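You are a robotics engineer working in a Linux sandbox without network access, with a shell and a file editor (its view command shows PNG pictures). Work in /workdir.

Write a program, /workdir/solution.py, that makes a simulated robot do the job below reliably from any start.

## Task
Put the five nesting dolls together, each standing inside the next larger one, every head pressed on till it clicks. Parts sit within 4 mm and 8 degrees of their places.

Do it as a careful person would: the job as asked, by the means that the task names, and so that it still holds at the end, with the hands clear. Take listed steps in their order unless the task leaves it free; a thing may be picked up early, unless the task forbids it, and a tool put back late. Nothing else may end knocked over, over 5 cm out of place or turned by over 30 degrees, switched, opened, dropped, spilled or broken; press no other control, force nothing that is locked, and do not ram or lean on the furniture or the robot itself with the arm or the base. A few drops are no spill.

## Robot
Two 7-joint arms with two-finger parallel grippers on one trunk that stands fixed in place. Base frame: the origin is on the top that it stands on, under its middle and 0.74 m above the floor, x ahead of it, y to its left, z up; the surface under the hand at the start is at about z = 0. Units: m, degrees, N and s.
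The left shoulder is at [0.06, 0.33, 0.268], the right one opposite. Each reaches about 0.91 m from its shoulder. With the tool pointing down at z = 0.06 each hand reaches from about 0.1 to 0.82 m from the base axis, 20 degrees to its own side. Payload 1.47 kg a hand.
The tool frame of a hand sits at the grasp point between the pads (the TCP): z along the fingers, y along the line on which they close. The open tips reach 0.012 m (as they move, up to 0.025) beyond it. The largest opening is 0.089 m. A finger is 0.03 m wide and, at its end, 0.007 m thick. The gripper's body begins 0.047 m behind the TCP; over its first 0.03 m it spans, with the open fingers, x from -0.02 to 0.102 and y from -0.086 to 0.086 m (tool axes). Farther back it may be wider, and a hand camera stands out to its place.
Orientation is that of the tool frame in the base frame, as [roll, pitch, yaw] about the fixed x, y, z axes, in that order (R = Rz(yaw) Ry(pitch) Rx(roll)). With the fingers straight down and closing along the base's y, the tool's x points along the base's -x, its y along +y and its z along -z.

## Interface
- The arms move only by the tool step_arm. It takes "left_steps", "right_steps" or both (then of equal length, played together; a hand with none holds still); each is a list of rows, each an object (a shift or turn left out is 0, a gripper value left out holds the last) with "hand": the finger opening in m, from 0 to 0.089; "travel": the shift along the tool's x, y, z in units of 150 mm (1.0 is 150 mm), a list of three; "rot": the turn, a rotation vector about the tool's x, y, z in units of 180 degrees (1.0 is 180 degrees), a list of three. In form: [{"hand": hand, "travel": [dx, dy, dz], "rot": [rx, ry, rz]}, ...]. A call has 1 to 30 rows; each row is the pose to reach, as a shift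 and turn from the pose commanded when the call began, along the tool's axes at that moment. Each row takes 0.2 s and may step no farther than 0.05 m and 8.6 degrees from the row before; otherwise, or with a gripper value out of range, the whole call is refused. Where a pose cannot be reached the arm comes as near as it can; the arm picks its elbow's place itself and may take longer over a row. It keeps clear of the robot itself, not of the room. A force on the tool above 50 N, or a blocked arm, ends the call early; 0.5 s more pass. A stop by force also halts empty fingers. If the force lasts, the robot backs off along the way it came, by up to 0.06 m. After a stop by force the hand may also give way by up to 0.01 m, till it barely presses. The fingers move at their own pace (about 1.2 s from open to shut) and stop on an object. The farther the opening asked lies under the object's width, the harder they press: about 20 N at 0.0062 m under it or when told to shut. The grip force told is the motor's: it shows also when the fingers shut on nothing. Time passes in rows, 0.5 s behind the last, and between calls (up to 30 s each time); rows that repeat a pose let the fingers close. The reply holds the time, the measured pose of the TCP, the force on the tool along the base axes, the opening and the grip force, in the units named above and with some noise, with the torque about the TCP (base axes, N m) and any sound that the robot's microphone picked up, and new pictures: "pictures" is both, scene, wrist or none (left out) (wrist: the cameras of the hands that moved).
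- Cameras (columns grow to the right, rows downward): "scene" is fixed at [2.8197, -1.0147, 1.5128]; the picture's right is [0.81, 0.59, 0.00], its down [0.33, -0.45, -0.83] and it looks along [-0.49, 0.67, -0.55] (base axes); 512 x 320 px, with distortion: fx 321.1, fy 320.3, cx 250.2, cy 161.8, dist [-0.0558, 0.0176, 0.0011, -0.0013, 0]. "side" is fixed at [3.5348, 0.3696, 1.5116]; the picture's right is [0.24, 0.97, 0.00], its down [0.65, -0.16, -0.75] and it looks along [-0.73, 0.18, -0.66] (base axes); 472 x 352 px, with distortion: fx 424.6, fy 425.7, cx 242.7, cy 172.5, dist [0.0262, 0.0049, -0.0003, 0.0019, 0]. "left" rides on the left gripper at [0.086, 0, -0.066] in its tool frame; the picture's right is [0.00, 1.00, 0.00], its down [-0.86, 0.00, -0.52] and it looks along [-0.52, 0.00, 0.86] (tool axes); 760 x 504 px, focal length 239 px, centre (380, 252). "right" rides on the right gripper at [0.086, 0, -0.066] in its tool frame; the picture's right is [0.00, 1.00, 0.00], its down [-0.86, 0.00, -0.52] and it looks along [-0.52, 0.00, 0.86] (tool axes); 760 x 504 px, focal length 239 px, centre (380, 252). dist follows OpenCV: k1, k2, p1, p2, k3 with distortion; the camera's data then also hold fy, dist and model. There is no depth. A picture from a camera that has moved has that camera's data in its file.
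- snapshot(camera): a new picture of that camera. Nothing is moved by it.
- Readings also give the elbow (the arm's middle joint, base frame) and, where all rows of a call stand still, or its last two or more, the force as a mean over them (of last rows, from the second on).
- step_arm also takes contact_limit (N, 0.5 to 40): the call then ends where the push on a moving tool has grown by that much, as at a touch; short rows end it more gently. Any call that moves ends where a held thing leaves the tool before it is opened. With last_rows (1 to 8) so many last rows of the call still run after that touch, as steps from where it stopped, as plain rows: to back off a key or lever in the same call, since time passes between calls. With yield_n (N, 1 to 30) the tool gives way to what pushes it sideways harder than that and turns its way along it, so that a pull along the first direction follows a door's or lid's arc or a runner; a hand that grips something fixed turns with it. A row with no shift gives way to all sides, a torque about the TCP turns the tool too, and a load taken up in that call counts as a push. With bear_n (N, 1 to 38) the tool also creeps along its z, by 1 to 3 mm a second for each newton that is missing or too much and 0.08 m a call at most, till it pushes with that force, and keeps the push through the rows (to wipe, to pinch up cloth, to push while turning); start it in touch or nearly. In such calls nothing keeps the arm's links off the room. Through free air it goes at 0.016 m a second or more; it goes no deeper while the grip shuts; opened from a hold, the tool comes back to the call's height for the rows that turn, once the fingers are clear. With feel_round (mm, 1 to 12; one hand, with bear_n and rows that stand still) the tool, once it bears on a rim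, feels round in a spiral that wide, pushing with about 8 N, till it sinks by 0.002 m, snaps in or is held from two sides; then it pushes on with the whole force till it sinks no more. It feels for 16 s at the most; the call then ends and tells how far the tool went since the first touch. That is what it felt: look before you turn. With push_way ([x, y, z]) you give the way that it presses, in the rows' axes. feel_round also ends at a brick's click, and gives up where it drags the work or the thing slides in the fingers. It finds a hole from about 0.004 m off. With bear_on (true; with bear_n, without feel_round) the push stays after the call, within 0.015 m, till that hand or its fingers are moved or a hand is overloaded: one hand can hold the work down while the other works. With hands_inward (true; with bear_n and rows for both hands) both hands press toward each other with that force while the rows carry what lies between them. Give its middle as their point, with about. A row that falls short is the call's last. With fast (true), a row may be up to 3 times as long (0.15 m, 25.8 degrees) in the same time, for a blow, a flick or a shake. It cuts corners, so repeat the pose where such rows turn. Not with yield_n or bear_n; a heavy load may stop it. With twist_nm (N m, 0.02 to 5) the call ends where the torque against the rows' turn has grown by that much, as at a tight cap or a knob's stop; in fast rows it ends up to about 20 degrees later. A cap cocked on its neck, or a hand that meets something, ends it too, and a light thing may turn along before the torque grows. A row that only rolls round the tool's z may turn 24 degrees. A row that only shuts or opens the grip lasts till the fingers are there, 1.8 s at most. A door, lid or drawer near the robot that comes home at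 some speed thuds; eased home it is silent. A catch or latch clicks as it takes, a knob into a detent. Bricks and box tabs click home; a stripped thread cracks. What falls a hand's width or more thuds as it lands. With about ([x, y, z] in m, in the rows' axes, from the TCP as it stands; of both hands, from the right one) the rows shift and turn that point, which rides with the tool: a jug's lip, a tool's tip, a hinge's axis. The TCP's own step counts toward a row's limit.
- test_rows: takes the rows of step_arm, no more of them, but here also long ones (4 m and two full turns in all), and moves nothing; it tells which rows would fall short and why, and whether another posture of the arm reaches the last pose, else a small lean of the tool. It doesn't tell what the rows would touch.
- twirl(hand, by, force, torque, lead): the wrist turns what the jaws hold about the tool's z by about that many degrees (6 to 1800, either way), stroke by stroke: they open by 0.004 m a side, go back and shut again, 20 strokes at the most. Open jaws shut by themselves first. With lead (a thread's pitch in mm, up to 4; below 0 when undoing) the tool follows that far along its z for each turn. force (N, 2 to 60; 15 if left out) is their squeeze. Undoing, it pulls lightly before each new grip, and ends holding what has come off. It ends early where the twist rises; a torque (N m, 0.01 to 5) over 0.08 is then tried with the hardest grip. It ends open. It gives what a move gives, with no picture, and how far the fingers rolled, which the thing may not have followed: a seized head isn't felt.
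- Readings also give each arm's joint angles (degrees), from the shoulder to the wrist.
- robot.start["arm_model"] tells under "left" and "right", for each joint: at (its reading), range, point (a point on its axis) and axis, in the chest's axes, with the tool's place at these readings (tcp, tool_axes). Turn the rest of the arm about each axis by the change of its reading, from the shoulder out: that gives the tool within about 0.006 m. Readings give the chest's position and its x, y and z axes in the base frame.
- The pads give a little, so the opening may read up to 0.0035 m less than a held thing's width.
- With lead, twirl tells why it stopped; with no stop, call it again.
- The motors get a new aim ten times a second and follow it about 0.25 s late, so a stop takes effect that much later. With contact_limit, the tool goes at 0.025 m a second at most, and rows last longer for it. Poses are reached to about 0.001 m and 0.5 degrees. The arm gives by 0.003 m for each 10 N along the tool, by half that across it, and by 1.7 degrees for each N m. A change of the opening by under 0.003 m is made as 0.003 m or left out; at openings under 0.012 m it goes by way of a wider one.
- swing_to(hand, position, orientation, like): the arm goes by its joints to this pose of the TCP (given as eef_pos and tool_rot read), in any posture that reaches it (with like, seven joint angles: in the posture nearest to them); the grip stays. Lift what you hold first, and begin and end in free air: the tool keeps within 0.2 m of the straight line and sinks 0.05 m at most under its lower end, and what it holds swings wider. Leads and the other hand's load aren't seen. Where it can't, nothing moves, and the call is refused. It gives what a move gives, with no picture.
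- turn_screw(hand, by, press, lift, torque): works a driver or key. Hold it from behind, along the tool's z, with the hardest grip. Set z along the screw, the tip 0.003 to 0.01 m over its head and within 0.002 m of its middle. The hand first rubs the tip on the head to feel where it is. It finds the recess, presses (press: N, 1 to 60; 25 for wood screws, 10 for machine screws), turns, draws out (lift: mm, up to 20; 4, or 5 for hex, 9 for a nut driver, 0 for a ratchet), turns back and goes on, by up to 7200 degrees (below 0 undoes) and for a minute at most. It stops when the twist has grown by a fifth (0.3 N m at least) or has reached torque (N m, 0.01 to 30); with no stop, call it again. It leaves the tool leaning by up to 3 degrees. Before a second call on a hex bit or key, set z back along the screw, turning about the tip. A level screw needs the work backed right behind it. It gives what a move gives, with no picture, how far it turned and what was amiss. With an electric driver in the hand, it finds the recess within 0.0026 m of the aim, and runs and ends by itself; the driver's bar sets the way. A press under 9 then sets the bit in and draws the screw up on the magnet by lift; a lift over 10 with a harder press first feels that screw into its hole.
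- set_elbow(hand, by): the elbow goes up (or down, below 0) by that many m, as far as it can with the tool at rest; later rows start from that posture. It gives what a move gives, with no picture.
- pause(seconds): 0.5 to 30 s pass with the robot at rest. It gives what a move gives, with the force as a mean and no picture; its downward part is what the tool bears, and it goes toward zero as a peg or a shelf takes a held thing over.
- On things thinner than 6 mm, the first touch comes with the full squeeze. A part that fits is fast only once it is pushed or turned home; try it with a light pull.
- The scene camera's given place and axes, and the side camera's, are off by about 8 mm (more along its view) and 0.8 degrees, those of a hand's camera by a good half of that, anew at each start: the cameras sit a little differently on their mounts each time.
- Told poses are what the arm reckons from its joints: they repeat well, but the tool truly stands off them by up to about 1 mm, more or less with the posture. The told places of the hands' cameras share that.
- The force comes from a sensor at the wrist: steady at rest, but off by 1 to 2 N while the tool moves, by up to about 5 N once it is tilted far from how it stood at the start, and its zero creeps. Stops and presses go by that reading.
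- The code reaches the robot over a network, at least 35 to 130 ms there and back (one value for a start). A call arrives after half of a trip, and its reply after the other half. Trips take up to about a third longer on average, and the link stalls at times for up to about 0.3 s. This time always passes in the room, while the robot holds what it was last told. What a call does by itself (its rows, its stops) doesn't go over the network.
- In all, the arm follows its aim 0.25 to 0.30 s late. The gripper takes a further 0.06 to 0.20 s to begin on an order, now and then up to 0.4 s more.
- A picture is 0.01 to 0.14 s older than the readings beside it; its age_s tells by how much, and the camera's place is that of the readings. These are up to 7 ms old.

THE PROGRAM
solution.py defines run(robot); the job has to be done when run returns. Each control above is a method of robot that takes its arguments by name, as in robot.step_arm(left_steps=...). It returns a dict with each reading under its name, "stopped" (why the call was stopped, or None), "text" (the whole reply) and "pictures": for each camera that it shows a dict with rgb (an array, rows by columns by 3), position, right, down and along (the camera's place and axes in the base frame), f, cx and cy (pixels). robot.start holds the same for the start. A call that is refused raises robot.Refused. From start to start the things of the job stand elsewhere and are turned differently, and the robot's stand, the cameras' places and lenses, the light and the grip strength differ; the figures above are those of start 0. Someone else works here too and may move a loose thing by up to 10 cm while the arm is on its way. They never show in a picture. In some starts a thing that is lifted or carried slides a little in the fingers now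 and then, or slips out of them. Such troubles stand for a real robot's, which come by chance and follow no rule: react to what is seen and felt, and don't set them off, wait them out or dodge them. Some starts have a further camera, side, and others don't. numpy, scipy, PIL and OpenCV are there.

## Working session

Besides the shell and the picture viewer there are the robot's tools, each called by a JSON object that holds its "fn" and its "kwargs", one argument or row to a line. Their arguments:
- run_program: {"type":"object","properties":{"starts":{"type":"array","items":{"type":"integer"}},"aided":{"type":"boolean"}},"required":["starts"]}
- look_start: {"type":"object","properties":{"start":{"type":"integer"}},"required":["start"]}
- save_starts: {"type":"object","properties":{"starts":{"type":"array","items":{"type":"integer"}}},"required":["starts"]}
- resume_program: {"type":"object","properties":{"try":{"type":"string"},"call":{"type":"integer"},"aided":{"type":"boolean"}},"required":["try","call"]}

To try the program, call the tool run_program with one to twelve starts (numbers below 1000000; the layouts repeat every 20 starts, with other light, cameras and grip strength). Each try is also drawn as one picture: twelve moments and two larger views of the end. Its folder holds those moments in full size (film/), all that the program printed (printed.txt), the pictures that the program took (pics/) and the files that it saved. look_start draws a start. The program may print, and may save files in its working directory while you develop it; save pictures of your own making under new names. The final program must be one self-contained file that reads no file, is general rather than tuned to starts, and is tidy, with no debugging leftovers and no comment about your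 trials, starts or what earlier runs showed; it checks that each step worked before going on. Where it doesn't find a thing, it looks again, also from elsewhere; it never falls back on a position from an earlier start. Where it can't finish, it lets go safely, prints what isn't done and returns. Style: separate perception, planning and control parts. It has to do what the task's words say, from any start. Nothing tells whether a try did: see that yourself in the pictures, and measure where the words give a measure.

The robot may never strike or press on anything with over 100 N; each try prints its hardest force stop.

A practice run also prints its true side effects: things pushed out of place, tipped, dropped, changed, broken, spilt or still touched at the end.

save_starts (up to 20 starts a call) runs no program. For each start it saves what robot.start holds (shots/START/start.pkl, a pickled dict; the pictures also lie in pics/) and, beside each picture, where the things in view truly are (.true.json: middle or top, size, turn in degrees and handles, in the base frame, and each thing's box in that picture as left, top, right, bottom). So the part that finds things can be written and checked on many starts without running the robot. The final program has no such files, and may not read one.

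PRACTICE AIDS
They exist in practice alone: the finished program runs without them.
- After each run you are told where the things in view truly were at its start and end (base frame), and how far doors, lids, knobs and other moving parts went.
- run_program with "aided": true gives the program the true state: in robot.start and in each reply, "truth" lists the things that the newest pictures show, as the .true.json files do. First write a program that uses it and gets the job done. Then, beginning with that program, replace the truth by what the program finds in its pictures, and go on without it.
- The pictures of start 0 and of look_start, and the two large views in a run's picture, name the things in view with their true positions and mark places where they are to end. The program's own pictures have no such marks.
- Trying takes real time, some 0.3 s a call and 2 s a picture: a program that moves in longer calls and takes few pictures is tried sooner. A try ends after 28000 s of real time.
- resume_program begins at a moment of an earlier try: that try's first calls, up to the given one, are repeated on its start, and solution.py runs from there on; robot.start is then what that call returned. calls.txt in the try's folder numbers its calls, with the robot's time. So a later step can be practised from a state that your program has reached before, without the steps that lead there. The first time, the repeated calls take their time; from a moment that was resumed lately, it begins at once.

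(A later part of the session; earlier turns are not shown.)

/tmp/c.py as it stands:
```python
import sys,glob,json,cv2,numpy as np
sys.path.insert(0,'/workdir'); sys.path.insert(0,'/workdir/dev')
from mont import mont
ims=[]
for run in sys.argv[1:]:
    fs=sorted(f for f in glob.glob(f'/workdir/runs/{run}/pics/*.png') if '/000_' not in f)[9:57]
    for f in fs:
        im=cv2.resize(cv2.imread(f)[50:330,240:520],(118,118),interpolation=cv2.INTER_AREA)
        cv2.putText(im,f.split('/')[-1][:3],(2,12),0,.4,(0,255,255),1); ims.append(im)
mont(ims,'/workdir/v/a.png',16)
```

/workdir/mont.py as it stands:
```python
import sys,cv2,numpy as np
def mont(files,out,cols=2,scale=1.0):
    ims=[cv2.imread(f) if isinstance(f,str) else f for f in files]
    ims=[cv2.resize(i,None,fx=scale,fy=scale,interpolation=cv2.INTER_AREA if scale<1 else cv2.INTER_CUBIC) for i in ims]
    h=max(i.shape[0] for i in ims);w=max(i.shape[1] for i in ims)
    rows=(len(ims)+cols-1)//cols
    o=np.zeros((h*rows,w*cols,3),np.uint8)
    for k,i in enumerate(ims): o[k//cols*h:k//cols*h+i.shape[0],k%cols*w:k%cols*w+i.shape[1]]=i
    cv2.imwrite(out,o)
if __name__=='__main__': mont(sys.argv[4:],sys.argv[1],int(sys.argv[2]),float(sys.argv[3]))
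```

View /workdir/v/a.png

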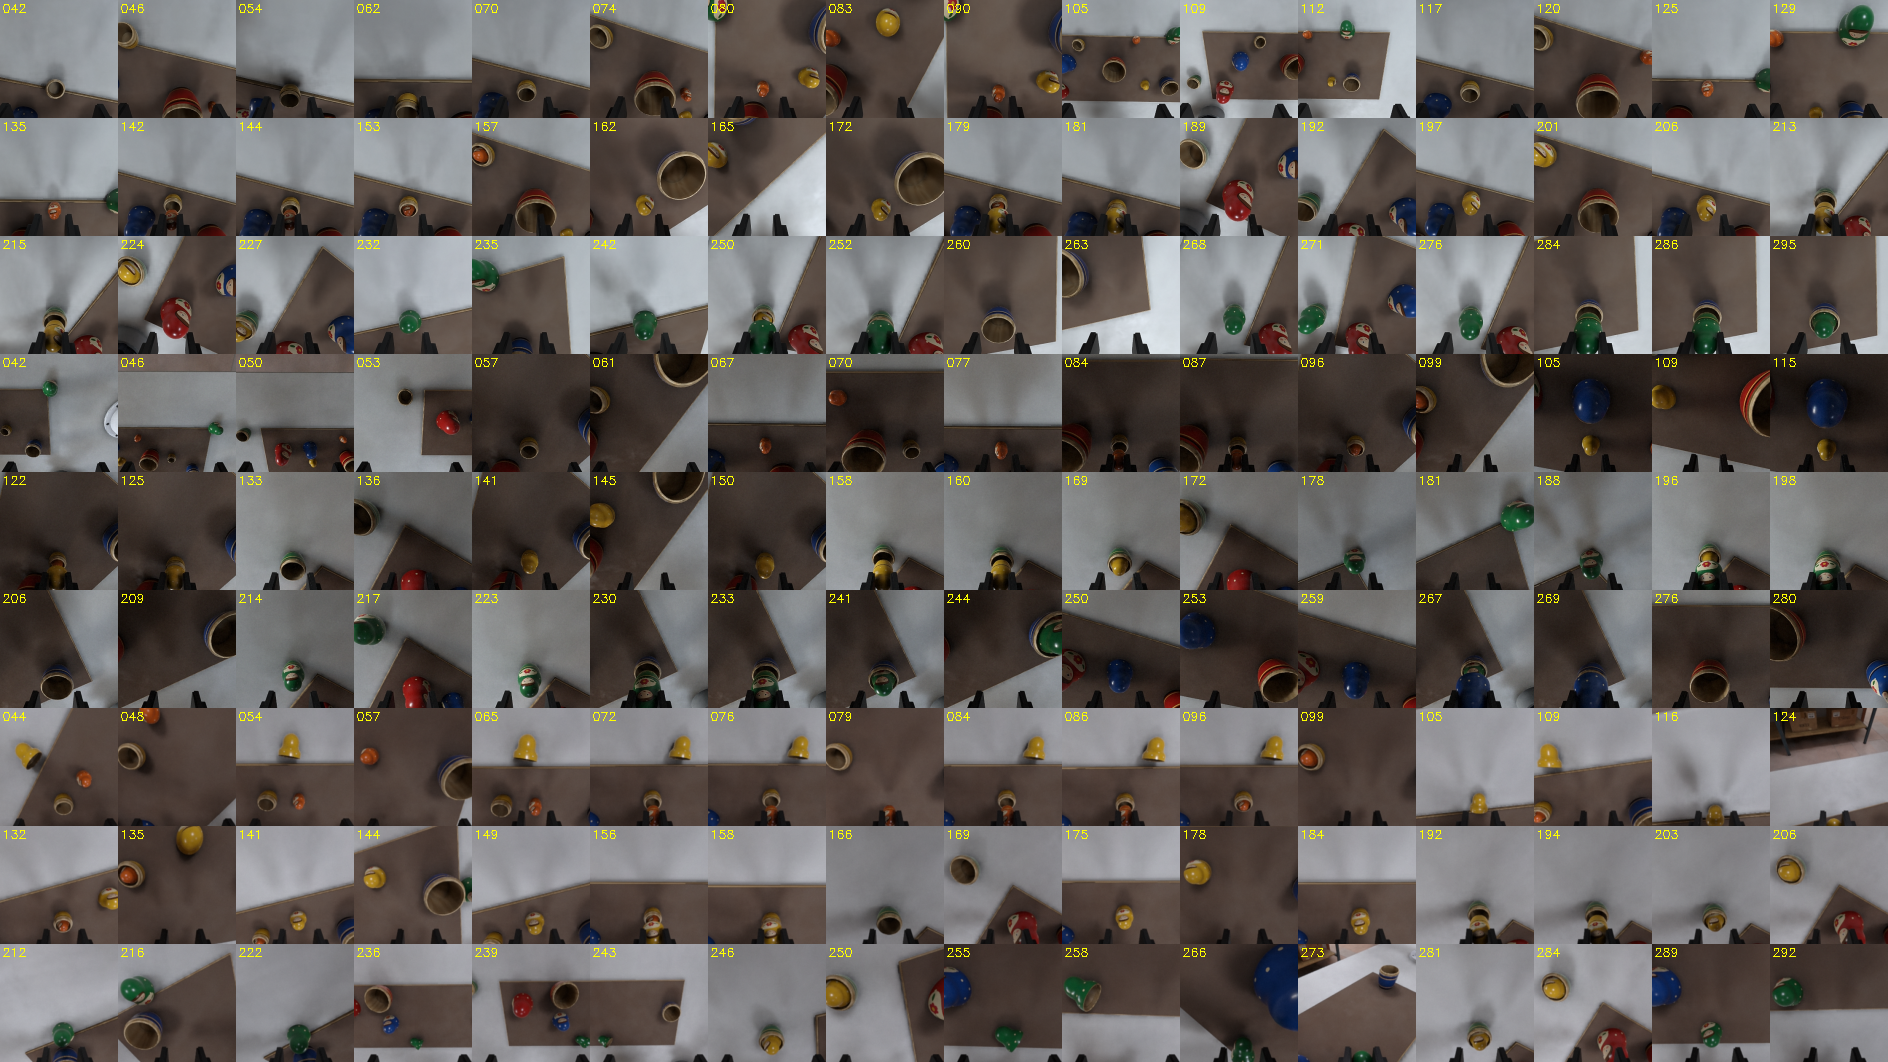

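{"fn": "run_program", "kwargs": {
  "starts": [410210,520231,630252,740273,850294,960315,170336,280357,390378,400399]
}}

```text
start 410210: the program ran to its end; ended at 442 s after 302 calls; force stops 0; side effects: none; picture: runs/035_start410210/film.png
truly, at the start (base frame, m): red doll skirt middle [0.352, 0.004, 0.036], turned 27.0 degrees; blue doll skirt middle [0.226, -0.088, 0.029], turned 106.0 degrees; green doll skirt middle [0.575, 0.245, 0.017], turned 168.0 degrees; yellow doll skirt middle [0.339, -0.136, 0.02], turned 107.0 degrees; orange baby doll middle [0.37, -0.098, 0.022], turned -63.0 degrees; yellow doll head middle [0.485, -0.028, 0.019], turned -127.0 degrees; green doll head middle [0.294, -0.056, 0.027], turned 134.0 degrees; blue doll head middle [0.429, 0.115, 0.034], turned 65.0 degrees; red doll head middle [0.667, 0.085, 0.036], turned -153.0 degrees; brown work board middle [0.378, 0.032, 0.004], turned 45.0 degrees
truly, at the end (base frame, m): red doll skirt middle [0.369, 0.075, 0.036], turned 25.0 degrees; blue doll skirt middle [0.369, 0.074, 0.033], turned 136.0 degrees; green doll skirt middle [0.37, 0.074, 0.032], turned 138.0 degrees; yellow doll skirt middle [0.37, 0.075, 0.032], turned 123.0 degrees; orange baby doll middle [0.37, 0.074, 0.038], turned -58.0 degrees; yellow doll head middle [0.37, 0.075, 0.053], turned -135.0 degrees; green doll head middle [0.37, 0.074, 0.064], turned 149.0 degrees; blue doll head middle [0.369, 0.074, 0.078], turned 20.0 degrees; red doll head middle [0.369, 0.075, 0.095], turned 180.0 degrees; brown work board middle [0.378, 0.032, 0.004], turned 45.0 degrees
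All five dolls are nested and every head has clicked on.

start 520231: the program ran to its end; ended at 507 s after 368 calls; force stops 0; side effects: none; picture: runs/035_start520231/film.png
truly, at the start (base frame, m): red doll skirt middle [0.499, -0.024, 0.033], turned 65.0 degrees; blue doll skirt middle [0.301, -0.018, 0.029], turned -130.0 degrees; green doll skirt middle [0.577, 0.181, 0.024], turned -150.0 degrees; yellow doll skirt middle [0.386, -0.102, 0.02], turned 120.0 degrees; orange baby doll middle [0.443, 0.029, 0.022], turned -173.0 degrees; yellow doll head middle [0.395, -0.033, 0.021], turned -142.0 degrees; green doll head middle [0.288, -0.19, 0.027], turned 165.0 degrees; blue doll head middle [0.421, 0.145, 0.034], turned 55.0 degrees; red doll head middle [0.616, 0.066, 0.039], turned -101.0 degrees; brown work board middle [0.378, 0.032, 0.004], turned 45.0 degrees
truly, at the end (base frame, m): red doll skirt middle [0.46, 0.01, 0.036], turned 50.0 degrees; blue doll skirt middle [0.46, 0.01, 0.033], turned -118.0 degrees; green doll skirt middle [0.46, 0.009, 0.032], turned 177.0 degrees; yellow doll skirt middle [0.46, 0.009, 0.032], turned 132.0 degrees; orange baby doll middle [0.46, 0.009, 0.038], turned 177.0 degrees; yellow doll head middle [0.46, 0.009, 0.053], turned -145.0 degrees; green doll head middle [0.46, 0.009, 0.064], turned 177.0 degrees; blue doll head middle [0.46, 0.01, 0.078], turned 37.0 degrees; red doll head middle [0.46, 0.01, 0.095], turned -118.0 degrees; brown work board middle [0.378, 0.032, 0.004], turned 45.0 degrees
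All five dolls are nested and every head has clicked on.

start 630252: the program ran to its end; ended at 466 s after 322 calls; force stops 0; side effects: none; picture: runs/035_start630252/film.png
truly, at the start (base frame, m): red doll skirt middle [0.263, 0.006, 0.036], turned -20.0 degrees; blue doll skirt middle [0.354, -0.074, 0.029], turned -23.0 degrees; green doll skirt middle [0.136, 0.207, 0.021], turned 111.0 degrees; yellow doll skirt middle [0.206, 0.109, 0.02], turned 128.0 degrees; orange baby doll middle [0.269, 0.146, 0.022], turned -113.0 degrees; yellow doll head middle [0.47, -0.041, 0.021], turned -32.0 degrees; green doll head middle [0.551, -0.114, 0.023], turned -85.0 degrees; blue doll head middle [0.328, 0.078, 0.034], turned -129.0 degrees; red doll head middle [0.209, 0.25, 0.039], turned -138.0 degrees; brown work board middle [0.286, -0.011, 0.004], turned 135.0 degrees
truly, at the end (base frame, m): red doll skirt middle [0.263, 0.005, 0.036], turned -20.0 degrees; blue doll skirt middle [0.264, 0.005, 0.033], turned -12.0 degrees; green doll skirt middle [0.265, 0.005, 0.032], turned -149.0 degrees; yellow doll skirt middle [0.265, 0.005, 0.032], turned 95.0 degrees; orange baby doll middle [0.264, 0.004, 0.038], turned -124.0 degrees; yellow doll head middle [0.265, 0.005, 0.053], turned -36.0 degrees; green doll head middle [0.265, 0.005, 0.064], turned -49.0 degrees; blue doll head middle [0.264, 0.005, 0.078], turned -134.0 degrees; red doll head middle [0.263, 0.005, 0.095], turned -147.0 degrees; brown work board middle [0.286, -0.011, 0.004], turned 135.0 degrees
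All five dolls are nested and every head has clicked on.

start 740273: the program ran to its end; ended at 465 s after 327 calls; force stops 0; side effects: none; picture: runs/035_start740273/film.png
truly, at the start (base frame, m): red doll skirt middle [0.403, -0.092, 0.036], turned 171.0 degrees; blue doll skirt middle [0.491, -0.301, 0.029], turned 135.0 degrees; green doll skirt middle [0.285, 0.15, 0.021], turned -10.0 degrees; yellow doll skirt middle [0.549, -0.161, 0.02], turned 23.0 degrees; orange baby doll middle [0.477, -0.143, 0.022], turned -136.0 degrees; yellow doll head middle [0.44, -0.207, 0.021], turned -128.0 degrees; green doll head middle [0.553, -0.252, 0.027], turned -29.0 degrees; blue doll head middle [0.373, 0.049, 0.034], turned -60.0 degrees; red doll head middle [0.249, 0.035, 0.043], turned 107.0 degrees; brown work board middle [0.392, -0.117, 0.004], turned 135.0 degrees
truly, at the end (base frame, m): red doll skirt middle [0.403, -0.092, 0.036], turned 171.0 degrees; blue doll skirt middle [0.403, -0.091, 0.033], turned 164.0 degrees; green doll skirt middle [0.403, -0.092, 0.032], turned -46.0 degrees; yellow doll skirt middle [0.402, -0.093, 0.032], turned 37.0 degrees; orange baby doll middle [0.402, -0.092, 0.038], turned -136.0 degrees; yellow doll head middle [0.402, -0.093, 0.053], turned -113.0 degrees; green doll head middle [0.403, -0.092, 0.064], turned -16.0 degrees; blue doll head middle [0.403, -0.091, 0.078], turned -76.0 degrees; red doll head middle [0.403, -0.092, 0.095], turned 76.0 degrees; brown work board middle [0.392, -0.117, 0.004], turned 135.0 degrees
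All five dolls are nested and every head has clicked on.

start 850294: the program ran to its end; ended at 492 s after 346 calls; force stops 0; side effects: none; picture: runs/035_start850294/film.png
truly, at the start (base frame, m): red doll skirt middle [0.323, -0.056, 0.036], turned -142.0 degrees; blue doll skirt middle [0.458, -0.012, 0.027], turned 160.0 degrees; green doll skirt middle [0.283, 0.159, 0.022], turned 146.0 degrees; yellow doll skirt middle [0.487, -0.079, 0.02], turned 171.0 degrees; orange baby doll middle [0.258, -0.005, 0.022], turned 54.0 degrees; yellow doll head middle [0.596, -0.212, 0.018], turned 129.0 degrees; green doll head middle [0.534, -0.187, 0.027], turned 160.0 degrees; blue doll head middle [0.469, -0.153, 0.034], turned 38.0 degrees; red doll head middle [0.247, 0.069, 0.043], turned -33.0 degrees; brown work board middle [0.357, -0.081, 0.004], turned 135.0 degrees
truly, at the end (base frame, m): red doll skirt middle [0.323, -0.056, 0.036], turned -142.0 degrees; blue doll skirt middle [0.323, -0.056, 0.033], turned 162.0 degrees; green doll skirt middle [0.323, -0.056, 0.032], turned 134.0 degrees; yellow doll skirt middle [0.322, -0.056, 0.032], turned -173.0 degrees; orange baby doll middle [0.322, -0.057, 0.038], turned 35.0 degrees; yellow doll head middle [0.322, -0.056, 0.053], turned 171.0 degrees; green doll head middle [0.323, -0.056, 0.064], turned -169.0 degrees; blue doll head middle [0.323, -0.056, 0.078], turned 55.0 degrees; red doll head middle [0.323, -0.056, 0.095], turned -47.0 degrees; brown work board middle [0.357, -0.081, 0.004], turned 135.0 degrees
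All five dolls are nested and every head has clicked on.

start 960315: the program ran to its end; ended at 555 s after 387 calls; force stops 0; side effects: none; picture: runs/035_start960315/film.png
truly, at the start (base frame, m): red doll skirt middle [0.4, -0.091, 0.036], turned 42.0 degrees; blue doll skirt middle [0.308, -0.069, 0.029], turned 171.0 degrees; green doll skirt middle [0.484, 0.246, 0.024], turned 161.0 degrees; yellow doll skirt middle [0.17, -0.129, 0.016], turned 36.0 degrees; orange baby doll middle [0.415, 0.012, 0.022], turned -87.0 degrees; yellow doll head middle [0.417, 0.092, 0.021], turned 11.0 degrees; green doll head middle [0.318, -0.194, 0.026], turned 64.0 degrees; blue doll head middle [0.465, 0.149, 0.034], turned -92.0 degrees; red doll head middle [0.657, 0.168, 0.036], turned -104.0 degrees; brown work board middle [0.378, 0.032, 0.004], turned 45.0 degrees
truly, at the end (base frame, m): red doll skirt middle [0.393, -0.058, 0.036], turned 42.0 degrees; blue doll skirt middle [0.393, -0.058, 0.033], turned -173.0 degrees; blue doll head middle [0.393, -0.058, 0.078], turned -107.0 degrees; red doll head middle [0.393, -0.058, 0.095], turned -134.0 degrees; brown work board middle [0.378, 0.032, 0.004], turned 45.0 degrees
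Looking again: the yellow head slipped out of the fingers.
All five dolls are nested and every head has clicked on.

start 170336: the program ran to its end; ended at 483 s after 328 calls; force stops 0; side effects: none; picture: runs/035_start170336/film.png
truly, at the start (base frame, m): red doll skirt middle [0.206, -0.083, 0.036], turned 141.0 degrees; blue doll skirt middle [0.453, -0.357, 0.027], turned 27.0 degrees; green doll skirt middle [0.175, 0.051, 0.024], turned 155.0 degrees; yellow doll skirt middle [0.327, -0.209, 0.02], turned 142.0 degrees; orange baby doll middle [0.37, -0.12, 0.022], turned -5.0 degrees; yellow doll head middle [0.39, -0.238, 0.021], turned 41.0 degrees; green doll head middle [0.47, -0.243, 0.027], turned -27.0 degrees; blue doll head middle [0.274, 0.006, 0.034], turned 28.0 degrees; red doll head middle [0.11, -0.011, 0.043], turned -119.0 degrees; brown work board middle [0.286, -0.152, 0.004], turned 135.0 degrees
truly, at the end (base frame, m): red doll skirt middle [0.206, -0.082, 0.036], turned 141.0 degrees; blue doll skirt middle [0.207, -0.083, 0.033], turned 104.0 degrees; green doll skirt middle [0.207, -0.083, 0.032], turned 140.0 degrees; yellow doll skirt middle [0.208, -0.083, 0.032], turned 172.0 degrees; orange baby doll middle [0.207, -0.082, 0.038], turned 20.0 degrees; yellow doll head middle [0.208, -0.083, 0.053], turned 85.0 degrees; green doll head middle [0.207, -0.083, 0.064], turned 15.0 degrees; blue doll head middle [0.207, -0.083, 0.078], turned 27.0 degrees; red doll head middle [0.206, -0.082, 0.095], turned -59.0 degrees; brown work board middle [0.286, -0.152, 0.004], turned 135.0 degrees
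All five dolls are nested and every head has clicked on.

start 280357: the program ran to its end; ended at 480 s after 330 calls; force stops 0; side effects: none; picture: runs/035_start280357/film.png
truly, at the start (base frame, m): red doll skirt middle [0.322, -0.054, 0.036], turned 175.0 degrees; blue doll skirt middle [0.136, -0.174, 0.029], turned 148.0 degrees; green doll skirt middle [0.471, 0.21, 0.017], turned 99.0 degrees; yellow doll skirt middle [0.255, -0.131, 0.02], turned -140.0 degrees; orange baby doll middle [0.364, -0.119, 0.022], turned 10.0 degrees; yellow doll head middle [0.172, -0.275, 0.017], turned -87.0 degrees; green doll head middle [0.274, -0.196, 0.027], turned -168.0 degrees; blue doll head middle [0.442, 0.039, 0.034], turned 171.0 degrees; red doll head middle [0.555, 0.014, 0.039], turned -112.0 degrees; brown work board middle [0.308, -0.039, 0.004], turned 45.0 degrees
truly, at the end (base frame, m): red doll skirt middle [0.322, -0.055, 0.036], turned 175.0 degrees; blue doll skirt middle [0.322, -0.055, 0.033], turned 147.0 degrees; blue doll head middle [0.322, -0.055, 0.078], turned 141.0 degrees; red doll head middle [0.322, -0.055, 0.095], turned -141.0 degrees; brown work board middle [0.308, -0.039, 0.004], turned 45.0 degrees
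All five dolls are nested and every head has clicked on.

start 390378: the program ran to its end; ended at 500 s after 347 calls; force stops 0; side effects: none; picture: runs/035_start390378/film.png
truly, at the start (base frame, m): red doll skirt middle [0.393, -0.095, 0.036], turned 78.0 degrees; blue doll skirt middle [0.565, -0.313, 0.027], turned 39.0 degrees; green doll skirt middle [0.321, 0.106, 0.024], turned 144.0 degrees; yellow doll skirt middle [0.496, -0.243, 0.02], turned -90.0 degrees; orange baby doll middle [0.444, 0.005, 0.015], turned -124.0 degrees; yellow doll head middle [0.451, -0.188, 0.021], turned -65.0 degrees; green doll head middle [0.494, -0.079, 0.027], turned -133.0 degrees; blue doll head middle [0.32, 0.01, 0.034], turned -27.0 degrees; red doll head middle [0.209, -0.018, 0.043], turned 120.0 degrees; brown work board middle [0.392, -0.117, 0.004], turned 135.0 degrees
truly, at the end (base frame, m): red doll skirt middle [0.394, -0.095, 0.036], turned 78.0 degrees; blue doll skirt middle [0.395, -0.094, 0.033], turned 68.0 degrees; green doll skirt middle [0.394, -0.094, 0.032], turned 113.0 degrees; yellow doll skirt middle [0.393, -0.094, 0.032], turned -74.0 degrees; orange baby doll middle [0.394, -0.095, 0.038], turned -136.0 degrees; yellow doll head middle [0.393, -0.094, 0.053], turned -49.0 degrees; green doll head middle [0.394, -0.094, 0.064], turned -134.0 degrees; blue doll head middle [0.395, -0.094, 0.078], turned -56.0 degrees; red doll head middle [0.394, -0.095, 0.095], turned 90.0 degrees; brown work board middle [0.392, -0.117, 0.004], turned 135.0 degrees
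All five dolls are nested and every head has clicked on.

start 400399: the program ran to its end; ended at 473 s after 350 calls; force stops 0; side effects: none; picture: runs/035_start400399/film.png
truly, at the start (base frame, m): red doll skirt middle [0.289, 0.096, 0.036], turned 154.0 degrees; blue doll skirt middle [0.555, -0.128, 0.029], turned -87.0 degrees; green doll skirt middle [0.071, 0.058, 0.017], turned 104.0 degrees; yellow doll skirt middle [0.525, -0.23, 0.02], turned 2.0 degrees; orange baby doll middle [0.402, -0.115, 0.022], turned -50.0 degrees; yellow doll head middle [0.58, -0.209, 0.021], turned 148.0 degrees; green doll head middle [0.298, -0.013, 0.027], turned -113.0 degrees; blue doll head middle [0.397, -0.018, 0.034], turned -73.0 degrees; red doll head middle [0.198, 0.066, 0.043], turned 130.0 degrees; brown work board middle [0.357, -0.081, 0.004], turned 135.0 degrees
truly, at the end (base frame, m): red doll skirt middle [0.289, 0.096, 0.036], turned 153.0 degrees; blue doll skirt middle [0.29, 0.097, 0.033], turned -43.0 degrees; green doll skirt middle [0.29, 0.097, 0.032], turned 120.0 degrees; yellow doll skirt middle [0.29, 0.096, 0.032], turned 48.0 degrees; orange baby doll middle [0.29, 0.096, 0.038], turned -14.0 degrees; yellow doll head middle [0.29, 0.096, 0.053], turned -166.0 degrees; green doll head middle [0.29, 0.097, 0.064], turned -113.0 degrees; blue doll head middle [0.29, 0.097, 0.078], turned -58.0 degrees; red doll head middle [0.289, 0.096, 0.095], turned 114.0 degrees; brown work board middle [0.357, -0.081, 0.004], turned 135.0 degrees
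All five dolls are nested and every head has clicked on.
```

```bash
cd /workdir && sed -i 's/\[9:57\]/[12:76]/' /tmp/c.py && ./py /tmp/c.py 035_start960315 035_start280357; md5sum solution.py; cat runs/03[45]_*/printed.txt | sort | uniq -c
```

```text
de4cbf999ed959509dcafe949f6fa5c6  solution.py
     20 All five dolls are nested and every head has clicked on.
      1 Looking again: the green head slipped out of the fingers.
      2 Looking again: the orange doll slipped out of the fingers.
      2 Looking again: the red head slipped out of the fingers.
      1 Looking again: the yellow head slipped out of the fingers.
```

View /workdir/v/a.png

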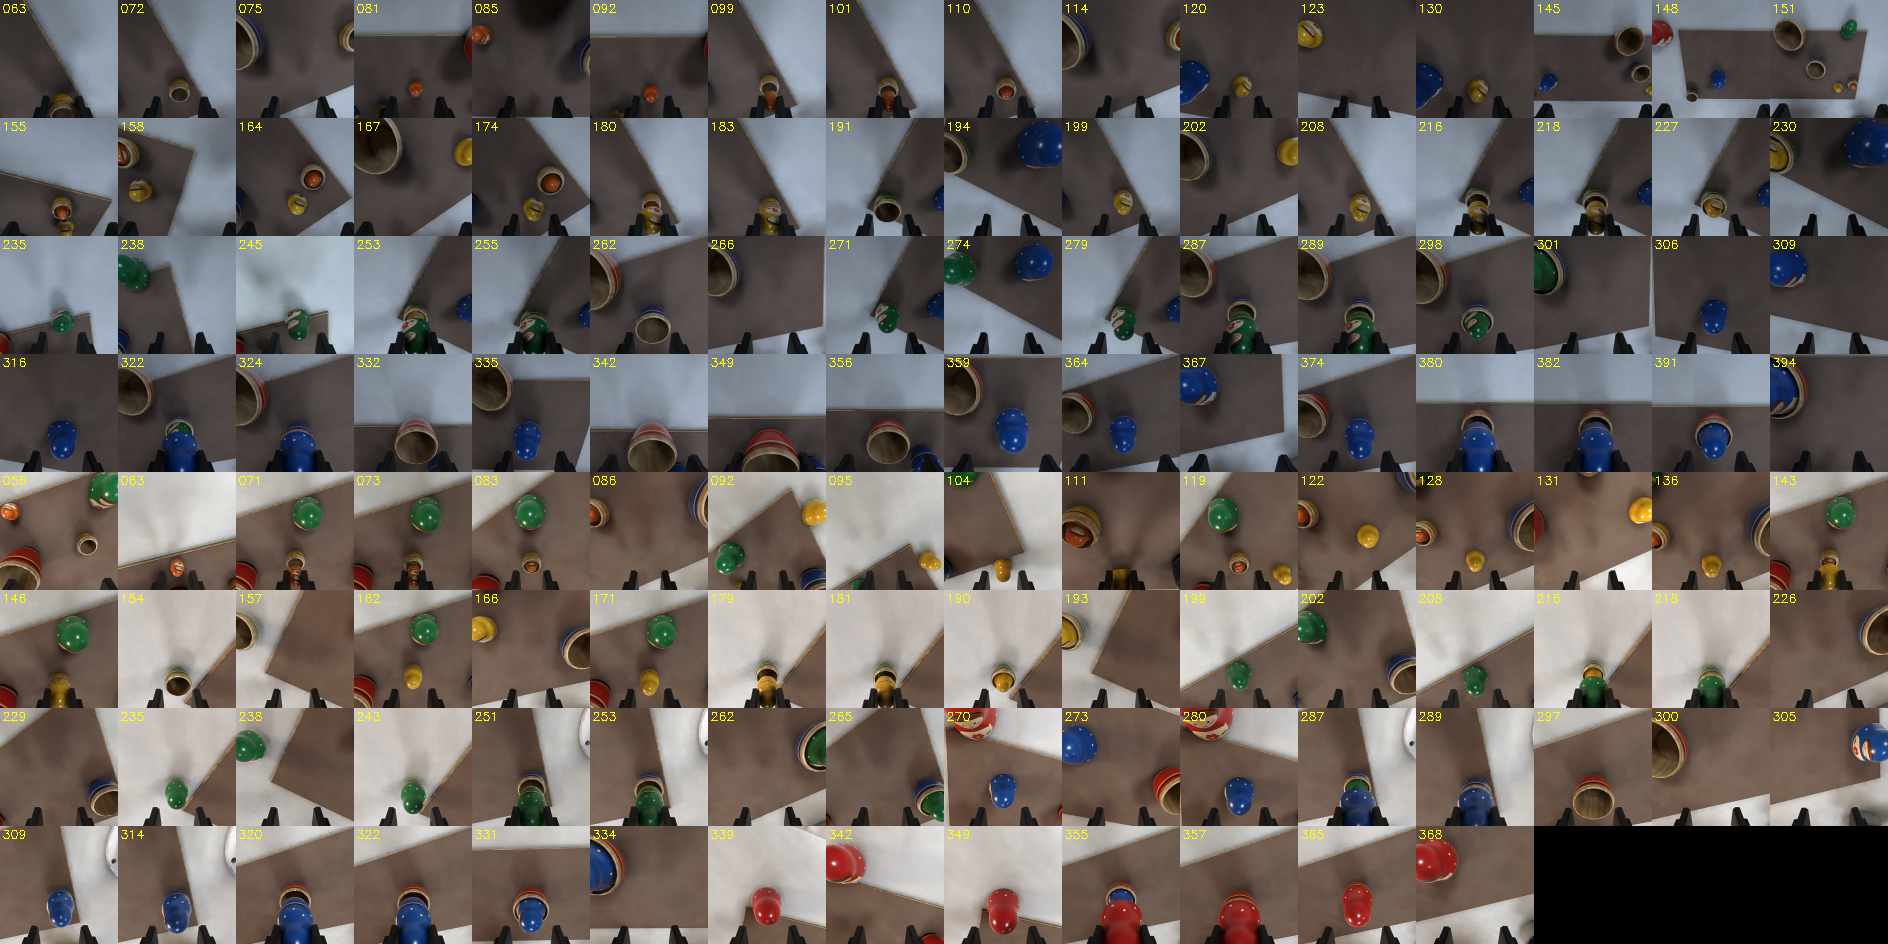

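View /workdir/runs/035_start960315/film.png

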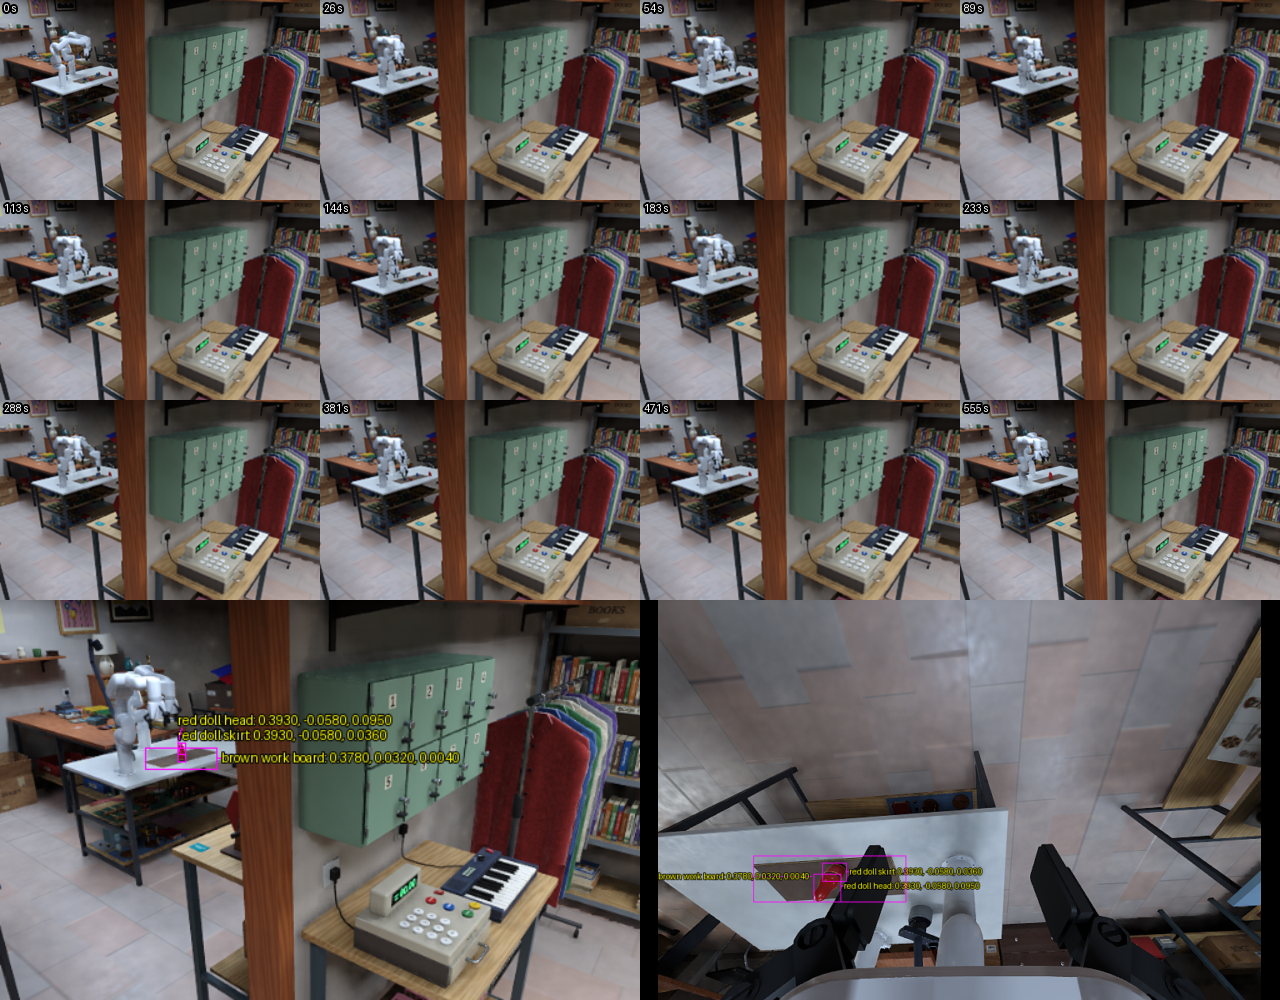

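```bash
cd /workdir && md5sum solution.py dev/final_v5.py && python3 -m py_compile solution.py && wc -l solution.py
```

```text
de4cbf999ed959509dcafe949f6fa5c6  solution.py
de4cbf999ed959509dcafe949f6fa5c6  dev/final_v5.py
2056 solution.py
```

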